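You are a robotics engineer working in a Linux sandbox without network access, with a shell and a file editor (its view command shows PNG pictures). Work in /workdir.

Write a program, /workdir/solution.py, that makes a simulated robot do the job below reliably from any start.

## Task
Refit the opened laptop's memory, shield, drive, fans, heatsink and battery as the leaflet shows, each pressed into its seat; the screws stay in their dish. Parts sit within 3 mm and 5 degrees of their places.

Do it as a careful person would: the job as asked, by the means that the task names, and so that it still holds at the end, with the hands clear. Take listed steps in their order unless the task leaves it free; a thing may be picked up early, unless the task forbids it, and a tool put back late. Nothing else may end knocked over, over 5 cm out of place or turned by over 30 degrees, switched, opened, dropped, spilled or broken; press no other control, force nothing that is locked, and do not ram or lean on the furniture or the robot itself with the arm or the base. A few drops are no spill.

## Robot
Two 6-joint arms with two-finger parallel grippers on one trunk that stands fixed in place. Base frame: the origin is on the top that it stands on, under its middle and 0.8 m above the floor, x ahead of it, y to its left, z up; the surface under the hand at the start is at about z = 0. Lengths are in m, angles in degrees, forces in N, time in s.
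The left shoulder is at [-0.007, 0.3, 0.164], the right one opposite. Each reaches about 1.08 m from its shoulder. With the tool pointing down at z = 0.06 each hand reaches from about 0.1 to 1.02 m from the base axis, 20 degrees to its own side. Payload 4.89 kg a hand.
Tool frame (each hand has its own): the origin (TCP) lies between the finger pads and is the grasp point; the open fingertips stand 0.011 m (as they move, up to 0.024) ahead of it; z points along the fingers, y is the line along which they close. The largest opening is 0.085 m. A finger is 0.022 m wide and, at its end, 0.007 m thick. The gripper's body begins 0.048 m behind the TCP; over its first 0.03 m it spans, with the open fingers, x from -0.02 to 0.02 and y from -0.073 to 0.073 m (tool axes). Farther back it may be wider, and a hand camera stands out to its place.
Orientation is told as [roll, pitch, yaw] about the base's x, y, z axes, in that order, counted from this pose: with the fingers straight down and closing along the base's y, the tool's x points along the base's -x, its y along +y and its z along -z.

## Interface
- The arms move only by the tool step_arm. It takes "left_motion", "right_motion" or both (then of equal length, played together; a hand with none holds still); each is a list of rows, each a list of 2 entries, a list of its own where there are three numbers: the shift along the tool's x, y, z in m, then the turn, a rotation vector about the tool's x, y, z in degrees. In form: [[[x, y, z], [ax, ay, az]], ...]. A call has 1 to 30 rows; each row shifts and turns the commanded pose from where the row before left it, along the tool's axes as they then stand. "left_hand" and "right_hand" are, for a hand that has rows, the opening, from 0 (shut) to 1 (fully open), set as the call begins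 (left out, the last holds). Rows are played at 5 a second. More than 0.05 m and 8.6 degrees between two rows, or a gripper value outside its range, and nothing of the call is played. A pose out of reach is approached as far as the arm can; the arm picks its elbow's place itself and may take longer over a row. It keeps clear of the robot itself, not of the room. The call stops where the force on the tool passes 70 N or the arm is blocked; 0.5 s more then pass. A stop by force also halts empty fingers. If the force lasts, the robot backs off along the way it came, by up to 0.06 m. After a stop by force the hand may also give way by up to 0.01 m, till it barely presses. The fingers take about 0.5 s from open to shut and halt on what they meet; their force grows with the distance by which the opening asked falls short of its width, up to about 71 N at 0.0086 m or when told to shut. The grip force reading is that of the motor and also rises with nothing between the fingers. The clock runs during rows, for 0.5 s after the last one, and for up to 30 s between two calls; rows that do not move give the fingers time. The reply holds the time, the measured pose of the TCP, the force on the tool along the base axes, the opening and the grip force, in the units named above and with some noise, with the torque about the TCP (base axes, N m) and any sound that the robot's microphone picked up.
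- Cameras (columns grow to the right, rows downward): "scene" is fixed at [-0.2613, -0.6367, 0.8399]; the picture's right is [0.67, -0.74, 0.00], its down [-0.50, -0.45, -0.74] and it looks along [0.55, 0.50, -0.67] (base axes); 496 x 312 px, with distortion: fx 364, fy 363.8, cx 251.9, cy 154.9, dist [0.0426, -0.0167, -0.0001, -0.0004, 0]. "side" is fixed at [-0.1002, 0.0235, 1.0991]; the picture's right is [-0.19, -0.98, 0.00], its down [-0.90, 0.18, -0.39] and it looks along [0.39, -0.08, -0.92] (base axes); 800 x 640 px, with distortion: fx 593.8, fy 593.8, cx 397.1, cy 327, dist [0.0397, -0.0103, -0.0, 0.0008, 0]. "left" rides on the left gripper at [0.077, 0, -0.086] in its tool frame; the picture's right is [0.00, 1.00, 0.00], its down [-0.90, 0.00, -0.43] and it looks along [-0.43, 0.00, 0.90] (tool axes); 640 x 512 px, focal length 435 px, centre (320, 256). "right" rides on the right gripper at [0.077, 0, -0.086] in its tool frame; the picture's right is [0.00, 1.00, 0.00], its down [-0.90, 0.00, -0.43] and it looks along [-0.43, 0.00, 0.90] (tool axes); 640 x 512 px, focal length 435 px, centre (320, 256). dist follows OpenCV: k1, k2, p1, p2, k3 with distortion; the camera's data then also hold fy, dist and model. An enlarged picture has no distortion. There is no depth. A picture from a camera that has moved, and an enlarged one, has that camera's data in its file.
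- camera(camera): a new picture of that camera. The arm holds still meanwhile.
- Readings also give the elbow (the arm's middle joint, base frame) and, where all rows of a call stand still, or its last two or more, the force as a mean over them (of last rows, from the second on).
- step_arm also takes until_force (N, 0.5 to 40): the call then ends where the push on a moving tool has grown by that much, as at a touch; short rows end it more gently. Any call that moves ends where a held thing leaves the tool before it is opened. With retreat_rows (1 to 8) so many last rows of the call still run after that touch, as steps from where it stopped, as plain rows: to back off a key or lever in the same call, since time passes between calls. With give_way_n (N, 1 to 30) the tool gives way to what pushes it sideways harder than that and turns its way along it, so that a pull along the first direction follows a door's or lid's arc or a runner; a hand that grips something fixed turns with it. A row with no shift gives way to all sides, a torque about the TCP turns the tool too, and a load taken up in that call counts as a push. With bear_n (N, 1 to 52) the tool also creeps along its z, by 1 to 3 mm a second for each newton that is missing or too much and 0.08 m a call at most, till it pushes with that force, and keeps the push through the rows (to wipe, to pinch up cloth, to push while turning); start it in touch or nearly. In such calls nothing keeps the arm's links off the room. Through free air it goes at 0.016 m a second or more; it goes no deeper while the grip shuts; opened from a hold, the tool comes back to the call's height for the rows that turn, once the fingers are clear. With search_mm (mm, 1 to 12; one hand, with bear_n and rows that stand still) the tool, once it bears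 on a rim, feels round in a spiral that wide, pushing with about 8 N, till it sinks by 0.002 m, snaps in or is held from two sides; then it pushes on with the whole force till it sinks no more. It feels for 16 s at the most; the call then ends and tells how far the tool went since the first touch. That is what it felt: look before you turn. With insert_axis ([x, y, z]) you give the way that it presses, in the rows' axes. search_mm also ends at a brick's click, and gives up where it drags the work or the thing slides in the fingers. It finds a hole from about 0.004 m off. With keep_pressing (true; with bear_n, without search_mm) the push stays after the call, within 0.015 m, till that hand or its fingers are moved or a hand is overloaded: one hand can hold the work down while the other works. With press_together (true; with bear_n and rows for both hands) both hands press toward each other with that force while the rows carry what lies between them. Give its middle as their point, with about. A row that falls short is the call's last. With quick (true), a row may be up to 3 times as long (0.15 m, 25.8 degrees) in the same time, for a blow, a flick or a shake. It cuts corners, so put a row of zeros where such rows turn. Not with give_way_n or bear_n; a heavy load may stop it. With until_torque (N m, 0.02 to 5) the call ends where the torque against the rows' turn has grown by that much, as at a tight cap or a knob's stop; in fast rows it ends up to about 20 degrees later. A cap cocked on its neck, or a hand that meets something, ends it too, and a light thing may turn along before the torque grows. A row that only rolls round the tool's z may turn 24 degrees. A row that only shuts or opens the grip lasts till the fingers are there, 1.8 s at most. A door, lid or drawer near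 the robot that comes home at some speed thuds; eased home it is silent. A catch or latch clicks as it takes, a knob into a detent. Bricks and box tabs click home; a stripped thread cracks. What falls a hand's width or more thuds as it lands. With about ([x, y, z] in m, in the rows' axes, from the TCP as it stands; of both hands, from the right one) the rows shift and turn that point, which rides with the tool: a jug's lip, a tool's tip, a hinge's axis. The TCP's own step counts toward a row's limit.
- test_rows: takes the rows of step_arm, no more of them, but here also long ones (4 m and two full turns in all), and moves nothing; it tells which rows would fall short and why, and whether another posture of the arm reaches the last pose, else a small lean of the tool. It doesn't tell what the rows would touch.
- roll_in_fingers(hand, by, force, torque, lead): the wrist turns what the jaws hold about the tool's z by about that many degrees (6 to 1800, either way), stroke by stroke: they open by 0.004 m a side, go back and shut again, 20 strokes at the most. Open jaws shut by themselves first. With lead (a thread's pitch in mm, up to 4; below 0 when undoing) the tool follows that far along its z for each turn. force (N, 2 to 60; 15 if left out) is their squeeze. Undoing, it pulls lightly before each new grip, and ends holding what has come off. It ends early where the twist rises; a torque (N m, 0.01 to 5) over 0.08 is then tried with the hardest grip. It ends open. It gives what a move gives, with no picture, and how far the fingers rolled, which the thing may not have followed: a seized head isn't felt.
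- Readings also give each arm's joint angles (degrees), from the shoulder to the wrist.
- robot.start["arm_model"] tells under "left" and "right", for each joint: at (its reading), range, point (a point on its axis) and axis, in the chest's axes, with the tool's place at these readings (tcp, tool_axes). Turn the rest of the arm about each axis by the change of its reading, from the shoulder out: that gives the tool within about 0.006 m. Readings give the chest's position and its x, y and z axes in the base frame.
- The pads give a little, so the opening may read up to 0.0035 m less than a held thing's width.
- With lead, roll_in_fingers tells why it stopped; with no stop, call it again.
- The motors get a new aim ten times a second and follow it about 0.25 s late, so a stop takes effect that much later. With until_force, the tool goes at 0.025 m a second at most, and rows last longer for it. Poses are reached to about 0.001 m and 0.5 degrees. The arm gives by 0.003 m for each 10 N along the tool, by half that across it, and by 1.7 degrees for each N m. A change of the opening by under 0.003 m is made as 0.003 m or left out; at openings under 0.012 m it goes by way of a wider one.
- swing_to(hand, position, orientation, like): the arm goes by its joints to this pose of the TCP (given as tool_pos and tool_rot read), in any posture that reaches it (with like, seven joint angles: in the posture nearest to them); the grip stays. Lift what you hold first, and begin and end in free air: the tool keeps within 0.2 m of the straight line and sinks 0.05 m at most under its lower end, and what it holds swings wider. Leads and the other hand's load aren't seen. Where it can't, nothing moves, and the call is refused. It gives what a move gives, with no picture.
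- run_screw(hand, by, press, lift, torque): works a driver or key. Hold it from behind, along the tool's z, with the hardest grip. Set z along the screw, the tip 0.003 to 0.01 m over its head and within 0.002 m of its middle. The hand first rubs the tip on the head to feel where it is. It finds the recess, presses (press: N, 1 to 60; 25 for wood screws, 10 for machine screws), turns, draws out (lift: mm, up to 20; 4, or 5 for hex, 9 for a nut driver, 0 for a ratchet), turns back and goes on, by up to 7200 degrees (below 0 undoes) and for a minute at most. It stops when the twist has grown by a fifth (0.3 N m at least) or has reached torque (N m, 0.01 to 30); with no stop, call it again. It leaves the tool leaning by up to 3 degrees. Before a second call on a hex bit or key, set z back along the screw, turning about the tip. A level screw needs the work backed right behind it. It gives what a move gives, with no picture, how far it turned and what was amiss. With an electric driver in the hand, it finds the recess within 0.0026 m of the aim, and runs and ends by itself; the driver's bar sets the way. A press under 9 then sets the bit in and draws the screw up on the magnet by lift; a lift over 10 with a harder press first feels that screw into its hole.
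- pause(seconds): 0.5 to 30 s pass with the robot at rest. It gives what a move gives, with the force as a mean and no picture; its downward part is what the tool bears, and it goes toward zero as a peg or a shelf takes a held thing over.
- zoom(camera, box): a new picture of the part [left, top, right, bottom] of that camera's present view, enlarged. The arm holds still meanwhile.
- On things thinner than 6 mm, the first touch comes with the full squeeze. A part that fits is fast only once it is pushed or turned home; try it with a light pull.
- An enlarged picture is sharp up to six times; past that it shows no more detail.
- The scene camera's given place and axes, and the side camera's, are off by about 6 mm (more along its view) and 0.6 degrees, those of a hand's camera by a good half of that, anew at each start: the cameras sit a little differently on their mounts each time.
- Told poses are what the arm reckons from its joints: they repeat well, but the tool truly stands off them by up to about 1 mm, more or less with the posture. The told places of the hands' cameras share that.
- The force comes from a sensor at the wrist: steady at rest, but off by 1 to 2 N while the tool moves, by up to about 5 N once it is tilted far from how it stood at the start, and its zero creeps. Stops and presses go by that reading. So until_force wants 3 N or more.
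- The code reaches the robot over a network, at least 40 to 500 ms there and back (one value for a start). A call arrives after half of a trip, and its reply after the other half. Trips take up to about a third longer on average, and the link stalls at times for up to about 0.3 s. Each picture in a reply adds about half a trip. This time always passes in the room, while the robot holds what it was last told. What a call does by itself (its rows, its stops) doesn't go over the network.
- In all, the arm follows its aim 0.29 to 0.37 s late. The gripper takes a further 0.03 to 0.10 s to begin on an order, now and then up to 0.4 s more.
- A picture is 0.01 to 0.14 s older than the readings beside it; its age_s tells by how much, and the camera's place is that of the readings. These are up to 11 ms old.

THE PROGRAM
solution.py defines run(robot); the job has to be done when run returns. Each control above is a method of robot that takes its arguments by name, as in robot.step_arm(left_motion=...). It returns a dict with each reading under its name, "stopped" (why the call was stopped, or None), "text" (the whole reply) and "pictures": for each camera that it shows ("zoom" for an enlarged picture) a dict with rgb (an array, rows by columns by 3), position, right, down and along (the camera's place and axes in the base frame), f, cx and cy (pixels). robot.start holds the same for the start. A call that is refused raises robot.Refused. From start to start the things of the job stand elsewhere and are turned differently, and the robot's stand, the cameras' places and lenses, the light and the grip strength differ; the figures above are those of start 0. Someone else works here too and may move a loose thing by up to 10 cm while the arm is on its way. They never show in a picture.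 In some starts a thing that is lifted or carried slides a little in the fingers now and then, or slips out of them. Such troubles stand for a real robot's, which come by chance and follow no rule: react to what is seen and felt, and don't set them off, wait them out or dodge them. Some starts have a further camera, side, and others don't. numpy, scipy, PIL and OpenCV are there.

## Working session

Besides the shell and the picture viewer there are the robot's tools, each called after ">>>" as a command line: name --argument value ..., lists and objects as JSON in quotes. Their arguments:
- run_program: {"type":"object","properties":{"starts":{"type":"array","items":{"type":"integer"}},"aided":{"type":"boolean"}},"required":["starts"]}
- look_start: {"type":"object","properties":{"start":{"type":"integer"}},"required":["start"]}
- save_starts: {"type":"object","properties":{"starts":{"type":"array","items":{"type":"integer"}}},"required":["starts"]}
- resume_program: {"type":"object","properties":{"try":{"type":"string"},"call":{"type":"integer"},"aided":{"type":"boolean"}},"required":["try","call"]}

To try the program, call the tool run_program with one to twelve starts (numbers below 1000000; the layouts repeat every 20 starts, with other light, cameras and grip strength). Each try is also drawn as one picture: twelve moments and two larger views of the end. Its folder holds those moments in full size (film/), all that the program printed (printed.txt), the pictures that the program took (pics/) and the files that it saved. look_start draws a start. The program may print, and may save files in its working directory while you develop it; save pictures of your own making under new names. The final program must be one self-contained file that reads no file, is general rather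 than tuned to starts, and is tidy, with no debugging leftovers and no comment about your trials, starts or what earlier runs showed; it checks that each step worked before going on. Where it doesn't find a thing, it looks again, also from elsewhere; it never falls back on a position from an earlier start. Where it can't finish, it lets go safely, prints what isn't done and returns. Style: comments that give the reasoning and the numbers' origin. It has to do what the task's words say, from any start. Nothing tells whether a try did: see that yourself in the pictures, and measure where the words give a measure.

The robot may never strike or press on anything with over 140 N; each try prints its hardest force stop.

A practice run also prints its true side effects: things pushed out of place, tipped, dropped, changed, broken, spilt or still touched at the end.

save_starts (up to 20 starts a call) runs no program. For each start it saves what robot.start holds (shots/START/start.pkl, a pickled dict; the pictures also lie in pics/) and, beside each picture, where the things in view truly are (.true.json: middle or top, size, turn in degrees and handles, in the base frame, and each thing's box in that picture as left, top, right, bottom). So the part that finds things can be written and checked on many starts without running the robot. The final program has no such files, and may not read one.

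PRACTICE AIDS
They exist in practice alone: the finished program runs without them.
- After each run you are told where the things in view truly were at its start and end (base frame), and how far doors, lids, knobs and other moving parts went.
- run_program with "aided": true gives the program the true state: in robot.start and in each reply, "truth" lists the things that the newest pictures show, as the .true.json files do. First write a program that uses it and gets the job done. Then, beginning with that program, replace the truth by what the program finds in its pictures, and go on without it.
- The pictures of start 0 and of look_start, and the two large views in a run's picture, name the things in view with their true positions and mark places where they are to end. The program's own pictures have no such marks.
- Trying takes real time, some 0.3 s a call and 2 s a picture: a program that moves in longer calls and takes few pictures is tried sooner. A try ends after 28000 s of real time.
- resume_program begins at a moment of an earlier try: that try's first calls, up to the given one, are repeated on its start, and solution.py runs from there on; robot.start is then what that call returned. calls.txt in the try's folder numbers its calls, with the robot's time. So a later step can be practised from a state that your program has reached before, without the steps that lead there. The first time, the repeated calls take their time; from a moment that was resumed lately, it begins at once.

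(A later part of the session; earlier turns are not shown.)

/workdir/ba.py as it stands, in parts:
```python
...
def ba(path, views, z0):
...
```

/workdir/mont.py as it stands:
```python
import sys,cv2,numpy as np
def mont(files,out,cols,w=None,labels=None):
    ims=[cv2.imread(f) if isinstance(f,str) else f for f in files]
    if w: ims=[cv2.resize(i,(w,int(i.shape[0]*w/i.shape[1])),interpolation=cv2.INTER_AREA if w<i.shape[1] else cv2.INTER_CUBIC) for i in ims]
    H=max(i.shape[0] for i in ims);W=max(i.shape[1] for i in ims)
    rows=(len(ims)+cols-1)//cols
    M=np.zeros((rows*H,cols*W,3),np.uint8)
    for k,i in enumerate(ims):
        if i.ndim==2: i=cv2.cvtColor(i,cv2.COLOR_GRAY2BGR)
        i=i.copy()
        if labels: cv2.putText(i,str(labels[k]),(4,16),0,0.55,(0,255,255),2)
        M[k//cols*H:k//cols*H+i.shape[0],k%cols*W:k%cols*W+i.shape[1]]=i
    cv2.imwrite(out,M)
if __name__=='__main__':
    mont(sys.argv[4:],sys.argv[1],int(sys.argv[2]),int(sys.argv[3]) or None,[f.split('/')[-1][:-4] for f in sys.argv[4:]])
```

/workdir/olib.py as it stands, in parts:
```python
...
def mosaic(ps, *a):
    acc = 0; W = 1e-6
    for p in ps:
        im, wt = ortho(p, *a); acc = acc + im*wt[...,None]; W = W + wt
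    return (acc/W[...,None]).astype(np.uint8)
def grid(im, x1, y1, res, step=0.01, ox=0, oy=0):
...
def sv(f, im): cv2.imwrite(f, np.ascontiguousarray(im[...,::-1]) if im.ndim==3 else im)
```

>>> resume_program --try "runs/019_start4" --call 94 --aided true

```text
start 4: the program ran to its end; ended at 384 s after 176 calls; force stops 0; side effects: none; picture: runs/023_start4/film.png
truly, at the start (base frame, m): memory module middle [0.235, 0.12, 0.016], turned -90.0 degrees; memory shield middle [0.17, 0.12, 0.013], turned -90.0 degrees; teal ssd middle [0.203, 0.025, 0.016], turned 0.0 degrees; brown cooling fan middle [0.191, 0.317, 0.018], turned -90.0 degrees; black cooling fan middle [0.195, 0.227, 0.018], turned -90.0 degrees; heatsink middle [0.342, 0.181, 0.016], turned -90.0 degrees; laptop battery middle [0.474, -0.43, 0.005], turned -90.0 degrees; keyboard ribbon cable middle [0.338, -0.314, 0.009], turned to -0.0 degrees (shut 0.0, open 50.0); sensor ribbon cable middle [0.327, -0.35, 0.01], turned to -0.0 degrees (shut 0.0, open 50.0); backlight ribbon cable middle [0.326, -0.339, 0.01], turned to -0.0 degrees (shut 0.0, open 50.0); usb board ribbon cable middle [0.331, -0.38, 0.009], turned to -0.0 degrees (shut 0.0, open 50.0); red antenna lead middle [0.362, -0.503, 0.045], turned to 150.0 degrees (shut 0.0, open 150.0); touchpad ribbon cable middle [0.338, -0.276, 0.009], turned to -0.0 degrees (shut 0.0, open 50.0); keyboard connector latch middle [0.314, -0.314, 0.012], turned to -0.0 degrees (shut 0.0, open 90.0); laptop lid middle [0.299, -0.3, 0.003], turned to -0.0 degrees (shut 0.0, open 135.0); opened laptop middle [0.298, -0.3, 0.012], turned -90.0 degrees
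truly, at the end (base frame, m): memory module middle [0.235, 0.12, 0.016], turned -90.0 degrees; memory shield middle [0.17, 0.12, 0.013], turned -90.0 degrees; teal ssd middle [0.203, 0.025, 0.016], turned 0.0 degrees; brown cooling fan middle [0.271, -0.182, 0.011], turned -91.0 degrees; black cooling fan middle [0.274, -0.408, 0.011], turned -91.0 degrees; heatsink middle [0.262, -0.301, 0.014], turned -90.0 degrees; laptop battery middle [0.474, -0.429, 0.005], turned -90.0 degrees; right fan wheel middle [0.282, -0.415, 0.011], turned to 1.0 degrees (shut 0.0, open 360.0); red antenna lead middle [0.363, -0.503, 0.045], turned to 150.0 degrees (shut 0.0, open 150.0); usb board connector latch middle [0.314, -0.379, 0.012], turned to -0.0 degrees (shut 0.0, open 90.0); steel tweezers middle [0.323, -0.537, 0.005], turned -90.0 degrees; tweezers leg middle [0.313, -0.543, 0.004], turned to -0.0 degrees (shut 0.0, open 3.0); usb board ribbon cable middle [0.331, -0.38, 0.009], turned to 0.0 degrees (shut 0.0, open 50.0); sensor connector latch middle [0.315, -0.35, 0.012], turned to -0.0 degrees (shut 0.0, open 90.0); sensor ribbon cable middle [0.327, -0.35, 0.01], turned to -0.0 degrees (shut 0.0, open 50.0); backlight connector latch middle [0.315, -0.339, 0.012], turned to -0.0 degrees (shut 0.0, open 90.0)
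truly, parts that move: keyboard ribbon cable turns from 0 (shut) to 50 (open) degrees: -0 at the start, -0 to -0 on the way, 0 at the end; sensor ribbon cable turns from 0 (shut) to 50 (open) degrees: -0 at the start, -0 to -0 on the way, -0 at the end; backlight ribbon cable turns from 0 (shut) to 50 (open) degrees: -0 at the start, -0 to -0 on the way, -0 at the end; usb board ribbon cable turns from 0 (shut) to 50 (open) degrees: -0 at the start, -0 to -0 on the way, 0 at the end; red antenna lead turns from 0 (shut) to 150 (open) degrees: 150 at the start, 150 to 150 on the way, 150 at the end; touchpad ribbon cable turns from 0 (shut) to 50 (open) degrees: -0 at the start, -0 to -0 on the way, 0 at the end; keyboard connector latch turns from 0 (shut) to 90 (open) degrees: -0 at the start, -0 to -0 on the way, -0 at the end; laptop lid turns from 0 (shut) to 135 (open) degrees: -0 at the start, -0 to -0 on the way, -0 at the end
 0.018] -90.0 0 [0.014, 0.022]
open t 318.5 tip [ 218.3 -389.    15.7] [0.1, -0.1, 90.6] F [-0.3, -0.3, 0.4] T [0.04, -0.04, -0.01] w 0.0208 0.0 []
   truth heatsink [0.263, -0.299, 0.017] -90.0 5 [0.006, 0.029]
ptouch t 327.0 tip [ 269.1 -274.7   20.9] [0.2, 0.2, 90.1] F [-0.3, -0.3, 0.8] T [0.0, -0.06, -0.01] w 0.0 41.3 ['stopped in row 6 (left hand): the force on the too']
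bear 50 t 329.3 tip [ 269.7 -275.5   15.5] [0.1, 0.0, 90.1] F [-7.4, 11.8, 51.5] T [0.55, 0.13, 0.01] w 0.0 40.7 ['heard: pop']
after t 332.3 tip [ 269.4 -275.4   16.4] [0.2, 0.1, 90.1] F [-0.1, -0.6, 1.8] T [0.05, 0.01, -0.01] w 0.0 41.0 ['stopped in row 4 (left hand): the force on the too']
   truth heatsink [0.262, -0.301, 0.013] -90.0 0 [0.009, 0.017]
   truth opened laptop [0.298, -0.3, 0.012] -90.0 0 [0.007, 0.016]
ptouch t 342.1 tip [ 250.1 -339.1   16.2] [0.2, 0.0, 90.1] F [-0.1, -0.7, 0.2] T [0.08, -0.02, 0.01] w 0.0 40.3 ['stopped in row 11 (left hand): the force on the to']
bear 50 t 344.5 tip [ 250.2 -339.2   14.9] [0.1, 0.4, 90.1] F [-6.0, 16.1, 48.6] T [0.26, 0.14, 0.03] w 0.0 41.6 ['heard: pop']
after t 347.5 tip [ 249.9 -338.9   16.2] [0.6, -0.1, 90.1] F [-0.3, 0.2, 2.4] T [0.07, 0.03, 0.0] w 0.0 40.7 ['stopped in row 4 (left hand): the force on the too']
   truth heatsink [0.262, -0.301, 0.013] -90.0 0 [0.009, 0.017]
   truth opened laptop [0.298, -0.3, 0.012] -90.0 0 [0.007, 0.016]
ptouch t 358.2 tip [ 274.8 -138.3   17. ] [0.2, -0.1, 89.9] F [-0.3, -0.8, 0.7] T [0.09, -0.08, 0.0] w 0.0 40.5 ['stopped in row 10 (left hand): the force on the to']
bear 50 t 360.5 tip [ 275.  -138.    15.1] [0.1, 0.0, 89.9] F [-8.6, 13.1, 49.0] T [0.31, 0.07, 0.0] w 0.0 40.9 ['heard: snap']
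after t 363.4 tip [ 274.9 -138.9   16.3] [0.2, -0.1, 89.9] F [-0.7, -0.6, 1.0] T [0.06, -0.09, 0.0] w 0.0 40.9 ['stopped in row 3 (left hand): the force on the too']
   truth heatsink [0.262, -0.301, 0.015] -91.0 1 [0.009, 0.021]
   truth opened laptop [0.298, -0.3, 0.012] -90.0 0 [0.007, 0.016]
ptouch t 375.6 tip [ 275.5 -461.2   20.2] [0.2, 0.0, 89.9] F [0.5, 0.4, 2.6] T [-0.01, -0.07, 0.0] w 0.0 41.0 ['stopped in row 9 (left hand): the force on the too']
bear 50 t 377.9 tip [ 275.7 -461.8   18.5] [-0.1, 0.4, 89.9] F [-4.5, 12.3, 50.2] T [0.4, -0.02, -0.02] w 0.0 41.1 []
after t 380.2 tip [ 275.4 -461.3   19.5] [-0.1, 0.3, 89.9] F [0.6, -0.4, 3.1] T [0.09, -0.02, -0.02] w 0.0 40.7 ['stopped in row 1 (left hand): the force on the too']
   truth heatsink [0.262, -0.301, 0.014] -90.0 0 [0.009, 0.018]
```

```bash
cd /workdir && cat runs/023_start4/printed.txt | cut -c1-200 | head -62; tail -1 runs/023_start4/calls.txt; cd runs/023_start4; python3 ../../mont.py ../../v/a.png 3 600 x_a.png x_laptop_battery_{hover,free,pressed}.png x_heatsink_{hover,free}.png
```

```text
a t 153.2 tip [ 493.2 -429.7  160.1] [-0.4, 0.2, -0.2] F [1.0, -0.6, -0.6] T [0.08, 0.15, -0.01] w 0.0848 0.0 []
b t 156.6 tip [ 506.6 -361.6  119.9] [0.1, 4.9, 35.2] F [0.6, -0.5, -0.4] T [0.07, 0.09, -0.02] w 0.0848 0.1 []
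c t 161.1 tip [ 507.  -498.2  119.2] [0.3, 5.2, -35.3] F [1.2, 0.3, 0.4] T [-0.05, 0.17, 0.01] w 0.0848 0.1 []
d t 164.5 tip [ 470.4 -430.5  160.1] [-0.3, -8.2, 0.5] F [1.4, -0.1, -0.1] T [0.03, 0.19, -0.02] w 0.0848 0.0 []
e t 169.1 tip [ 487.6 -329.3   97.8] [0.1, 7.9, 79.8] F [-0.2, -0.7, -0.1] T [0.11, -0.02, -0.02] w 0.0848 0.0 []
f t 176.0 tip [ 486.3 -530.3   97.1] [-0.1, 8.0, -79.9] F [1.3, 0.2, -0.1] T [0.01, 0.18, 0.02] w 0.0848 0.0 []
== laptop battery
   truth laptop battery [0.474, -0.43, 0.005] -90.0 2 [0.0, 0.009]
exact 3
down t 187.7 tip [ 486.7 -429.5    7.9] [-0.1, 0.4, -0.1] F [0.2, -0.2, 0.3] T [0.03, 0.02, -0.01] w 0.08 0.1 []
close t 189.3 tip [ 487.3 -429.6    7.4] [0.1, 0.5, -0.1] F [-3.5, 0.6, 15.1] T [0.14, 0.32, -0.02] w 0.0601 4.5 []
grip t 190.6 tip [ 487.4 -429.6    7.7] [0.1, 0.3, -0.1] F [0.3, -0.1, -0.5] T [0.03, 0.06, -0.02] w 0.0571 0.5 ['stopped in row 1 (right hand): the held thing left']
lifted t 194.9 tip [ 486.9 -429.4   42.6] [0.0, 0.2, -0.1] F [0.4, 0.1, -0.4] T [-0.02, 0.07, -0.03] w 0.0571 0.1 []
   truth laptop battery [0.474, -0.429, 0.005] -90.0 2 [0.0, 0.009]
exact 0
hover t 203.3 tip [ 374.5 -302.1   24.6] [0.0, -0.1, -0.1] F [0.4, 0.1, 0.1] T [-0.01, 0.05, -0.01] w 0.0571 0.1 []
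   truth laptop battery [0.474, -0.429, 0.005] -90.0 2 [0.0, 0.009]
touch t 209.1 tip [ 374.2 -302.1    8.2] [0.1, -0.1, -0.1] F [0.3, 0.1, 2.8] T [-0.06, 0.16, 0.01] w 0.0536 0.3 ['stopped in row 25 (right hand): the force on the t']
   truth laptop battery [0.474, -0.429, 0.005] -90.0 2 [0.0, 0.009]
open t 211.2 tip [ 374.4 -302.3   10.1] [0.0, -0.1, -0.1] F [0.9, -0.4, -0.8] T [0.05, 0.14, 0.0] w 0.0676 0.0 []
   truth laptop battery [0.474, -0.429, 0.005] -90.0 2 [0.0, 0.009]
ptouch t 220.4 tip [ 373.9 -301.8    7.6] [0.1, 0.1, -0.1] F [0.6, -0.6, 0.1] T [0.1, 0.05, -0.01] w 0.0 39.7 ['stopped in row 19 (right hand): the force on the t']
bear 50 t 222.7 tip [ 373.8 -301.8    7.6] [0.0, 0.0, -0.1] F [-10.1, -0.9, 47.4] T [0.17, 0.82, -0.03] w 0.0 40.1 []
after t 226.2 tip [ 373.9 -302.2    7.6] [0.1, 0.1, -0.1] F [0.9, 0.4, -0.3] T [-0.04, 0.1, -0.02] w 0.0 39.4 ['stopped in row 6 (right hand): the force on the to']
   truth laptop battery [0.474, -0.429, 0.005] -90.0 2 [0.0, 0.009]
ptouch t 237.0 tip [ 374.5 -199.     7.5] [-0.1, 0.1, -0.1] F [0.5, -0.7, 0.4] T [0.08, 0.06, -0.01] w 0.0 37.6 ['stopped in row 19 (right hand): the force on the t']
bear 50 t 239.4 tip [ 374.5 -199.1    7.5] [0.0, 0.1, -0.1] F [-11.8, -4.4, 50.3] T [-0.13, 0.53, 0.04] w 0.0 36.6 []
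after t 242.6 tip [ 374.5 -199.     7.6] [0.0, 0.1, -0.1] F [1.3, 0.1, 0.5] T [0.01, 0.15, -0.01] w 0.0 37.4 ['stopped in row 5 (right hand): the force on the to']
   truth laptop battery [0.474, -0.429, 0.005] -90.0 2 [0.0, 0.009]
   truth opened laptop [0.298, -0.3, 0.012] -90.0 0 [0.007, 0.016]
ptouch t 254.9 tip [ 374.2 -404.9    7.8] [0.2, 0.1, -0.1] F [0.6, -0.6, -0.2] T [0.08, 0.08, 0.01] w 0.0 38.7 ['stopped in row 19 (right hand): the force on the t']
bear 50 t 257.3 tip [ 374.2 -405.     7.7] [0.1, 0.1, -0.1] F [-14.1, 4.5, 51.2] T [0.07, -0.02, 0.02] w 0.0 41.0 []
after t 260.7 tip [ 374.8 -405.3    7.7] [0.2, 0.1, -0.1] F [0.9, -0.4, 0.2] T [0.04, 0.13, -0.01] w 0.0 39.0 ['stopped in row 6 (right hand): the force on the to']
   truth laptop battery [0.474, -0.429, 0.005] -90.0 2 [0.0, 0.009]
parked t 275.6 tip [-228.8 -764.7  270. ] [-0.3, -0.1, -130.0] F [0.4, -0.4, -0.5] T [0.06, 0.08, -0.01] w 0.0853 0.1 []
unparked t 287.6 tip [301.1  98.7  90.1] [0.0, 0.3, 90.3] F [-0.9, 0.4, -0.4] T [-0.05, -0.13, 0.0] w 0.0853 0.0 []
[33.4, -3.7, 0.0, 132.6, 129.1, 89.8, 123.8]
== heatsink
   truth heatsink [0.342, 0.181, 0.016] -90.0 1 [0.01, 0.022]
exact 0
down t 292.6 tip [298.9  90.5  16.5] [0.1, 1.0, 90.3] F [-0.2, -0.1, -0.2] T [0.01, -0.04, 0.01] w 0.0283 0.0 []
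close t 294.2 tip [299.   90.6  15.8] [0.1, 1.0, 90.3] F [0.0, 0.2, -0.7] T [-0.03, -0.02, 0.04] w 0.016 1.7 []
grip t 295.8 tip [298.9  90.5  15.6] [0.1, 1.1, 90.4] F [0.1, -0.2, -0.7] T [-0.08, 0.05, 0.0] w 0.016 48.7 []
lifted t 300.0 tip [299.4  90.6  50.5] [0.2, 1.2, 90.4] F [0.1, -0.1, -1.3] T [-0.07, 0.07, -0.02] w 0.016 48.3 []
   truth heatsink [0.344, 0.181, 0.051] -90.0 1 [0.044, 0.057]
exact 3
hover t 312.4 tip [ 218.1 -388.9   26.3] [0.1, -0.2, 90.6] F [0.2, -0.2, -0.7] T [-0.07, 0.08, -0.01] w 0.0155 48.8 []
   truth heatsink [0.263, -0.299, 0.029] -90.0 0 [0.024, 0.033]
   truth opened laptop [0.298, -0.3, 0.012] -90.0 0 [0.007, 0.016]
touch t 316.7 tip [ 218.4 -388.9   15.5] [0.1, -0.1, 90.6] F [0.0, 0.3, 0.9] T [-0.15, 0.03, 0.01] w 0.0155 49.1 ['stopped in row 17 (left hand): the force on the to']
   truth heatsink [0.263, -0.299, 0.018] -90.0 0 [0.014, 0.022]
open t 318.5 tip [ 218.3 -389.    15.7] [0.1, -0.1, 90.6] F [-0.3, -0.3, 0.4] T [0.04, -0.04, -0.01] w 0.0208 0.0 []
   truth heatsink [0.263, -0.299, 0.017] -90.0 5 [0.006, 0.029]
ptouch t 327.0 tip [ 269.1 -274.7   20.9] [0.2, 0.2, 90.1] F [-0.3, -0.3, 0.8] T [0.0, -0.06, -0.01] w 0.0 41.3 ['stopped in row 6 (left hand): the force on the too']
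bear 50 t 329.3 tip [ 269.7 -275.5   15.5] [0.1, 0.0, 90.1] F [-7.4, 11.8, 51.5] T [0.55, 0.13, 0.01] w 0.0 40.7 ['heard: pop']
after t 332.3 tip [ 269.4 -275.4   16.4] [0.2, 0.1, 90.1] F [-0.1, -0.6, 1.8] T [0.05, 0.01, -0.01] w 0.0 41.0 ['stopped in row 4 (left hand): the force on the too']
   truth heatsink [0.262, -0.301, 0.013] -90.0 0 [0.009, 0.017]
   truth opened laptop [0.298, -0.3, 0.012] -90.0 0 [0.007, 0.016]
ptouch t 342.1 tip [ 250.1 -339.1   16.2] [0.2, 0.0, 90.1] F [-0.1, -0.7, 0.2] T [0.08, -0.02, 0.01] w 0.0 40.3 ['stopped in row 11 (left hand): the force on the to']
bear 50 t 344.5 tip [ 250.2 -339.2   14.9] [0.1, 0.4, 90.1] F [-6.0, 16.1, 48.6] T [0.26, 0.14, 0.03] w 0.0 41.6 ['heard: pop']
after t 347.5 tip [ 249.9 -338.9   16.2] [0.6, -0.1, 90.1] F [-0.3, 0.2, 2.4] T [0.07, 0.03, 0.0] w 0.0 40.7 ['stopped in row 4 (left hand): the force on the too']
   truth heatsink [0.262, -0.301, 0.013] -90.0 0 [0.009, 0.017]
270 383.9 s camera
```

View /workdir/v/a.png

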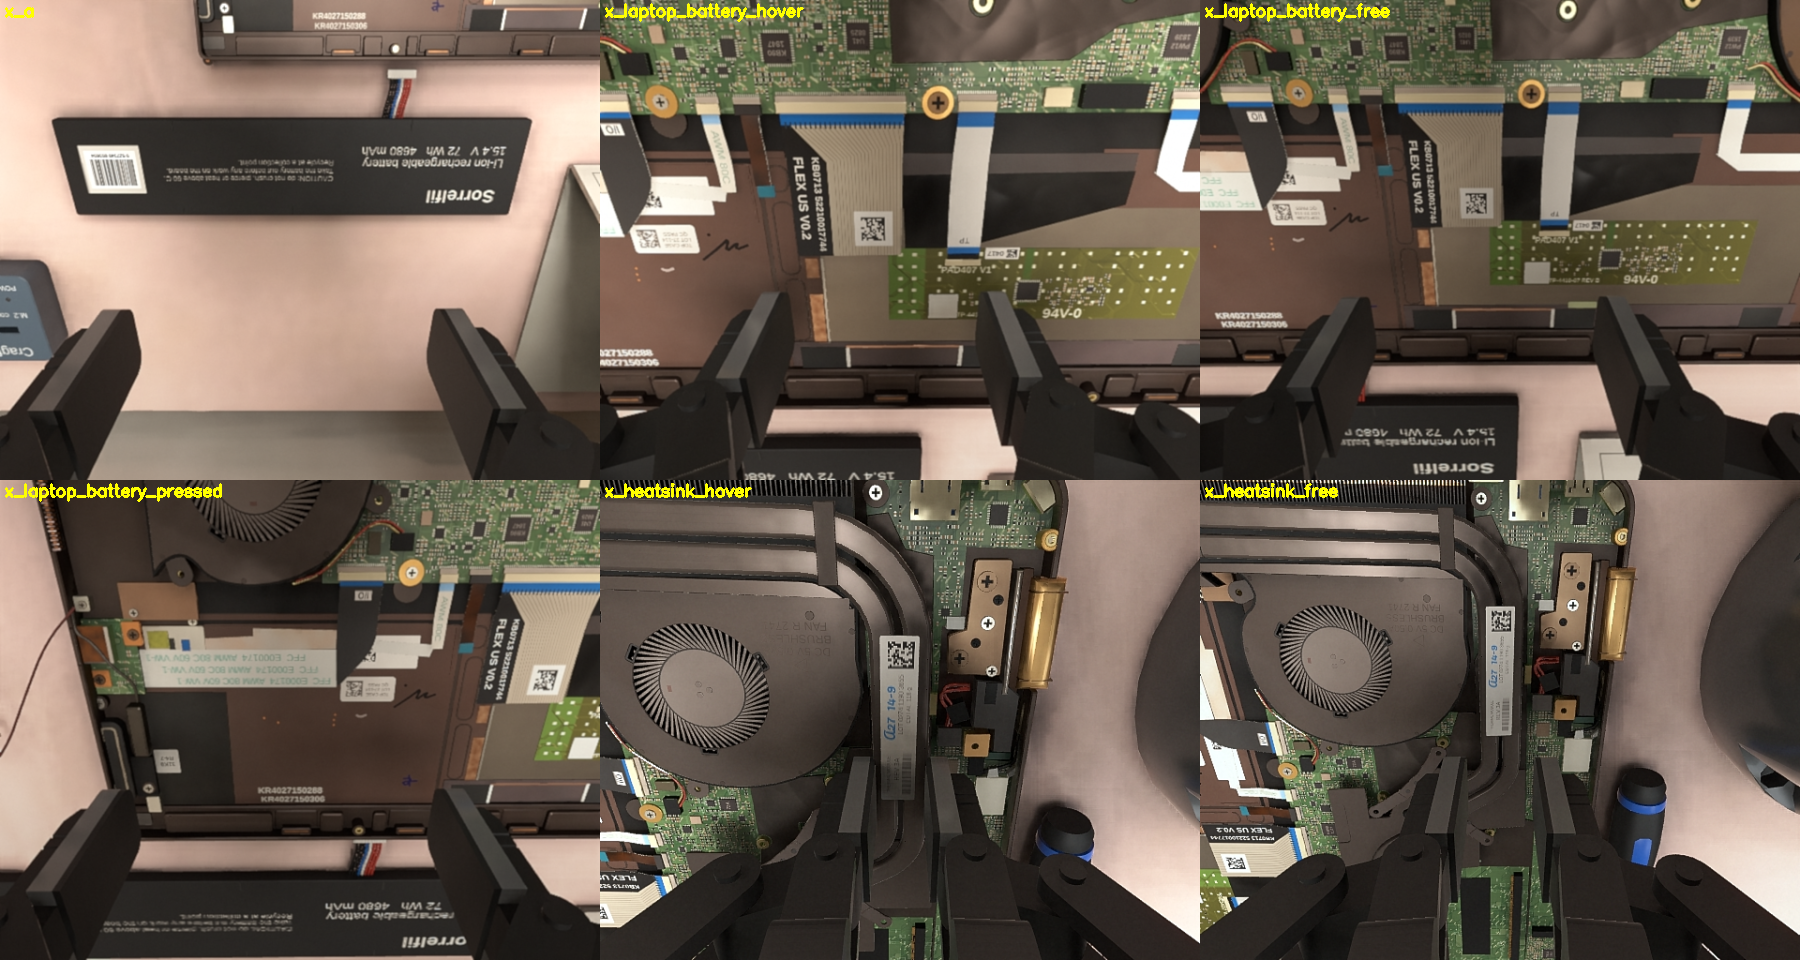

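```bash
cd /workdir && cat > mk3.py <<'E'
from ba import *
import sys
if not os.path.exists('ba_bat.pkl'):
    pickle.dump(ba('runs/023_start4/shots.pkl',list('abcdef'),0.007),open('ba_bat.pkl','wb'))
C,P,x=pickle.load(open('ba_bat.pkl','rb'))
m=(P[:,0]>0.457)&(P[:,0]<0.517)&(abs(P[:,1]+0.43)<0.14)
A=np.c_[P[m,:2]-[0.487,-0.43],np.ones(m.sum())]; c=np.linalg.lstsq(A,P[m,2],rcond=None)[0]; print('battery top plane',c, m.sum())
ps=[C[k] for k in C if k[0] in 'a' and '_' in k]
im=mosaic(ps,0.42,0.53,-0.585,-0.275,0.0075,0.00022)
a=grid(im,0.53,-0.275,0.00022,0.01,0.487,-0.43)
C,P,x=pickle.load(open('ba_parts.pkl','rb'))
ps=[C[k] for k in C if k[0] in 'd' and '_' in k]
im=mosaic(ps,0.14,0.25,0.175,0.365,0.0215,0.000135)
b=grid(im,0.25,0.365,0.000135,0.01)
w=min(a.shape[1],b.shape[1])
sv('v/a.png',np.vstack([a[:,:w],b[:,:w]]))
E
python3 mk3.py
```

```text
[(0, 1, 625), (0, 2, 491), (0, 3, 1072), (0, 4, 375), (0, 5, 264), (1, 2, 433), (1, 3, 564), (1, 4, 832), (1, 5, 270), (2, 3, 435), (2, 4, 272), (2, 5, 460), (3, 4, 344), (3, 5, 228), (4, 5, 82)]
cal [3.8475 0.8453 0.806 ] [-0.0436  0.3707  0.1307] med res mm 0.020128903666807686
[[ 0.0628 -0.1353  0.0267 -0.001  -0.0116 -0.0142]
 [ 0.0312  0.0207  0.1362 -0.0017 -0.0025  0.0067]
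 [-0.0022  0.1835 -0.0931  0.0036  0.0007  0.014 ]
 [-0.0247  0.0587 -0.0077  0.0046  0.0078  0.0046]
 [-0.0084 -0.045   0.1081 -0.0057  0.0011 -0.0132]
 [-0.0588 -0.0825 -0.1701 -0.0043  0.003   0.0035]]
battery top plane [-0.0358  0.0002  0.008 ] 2816
```

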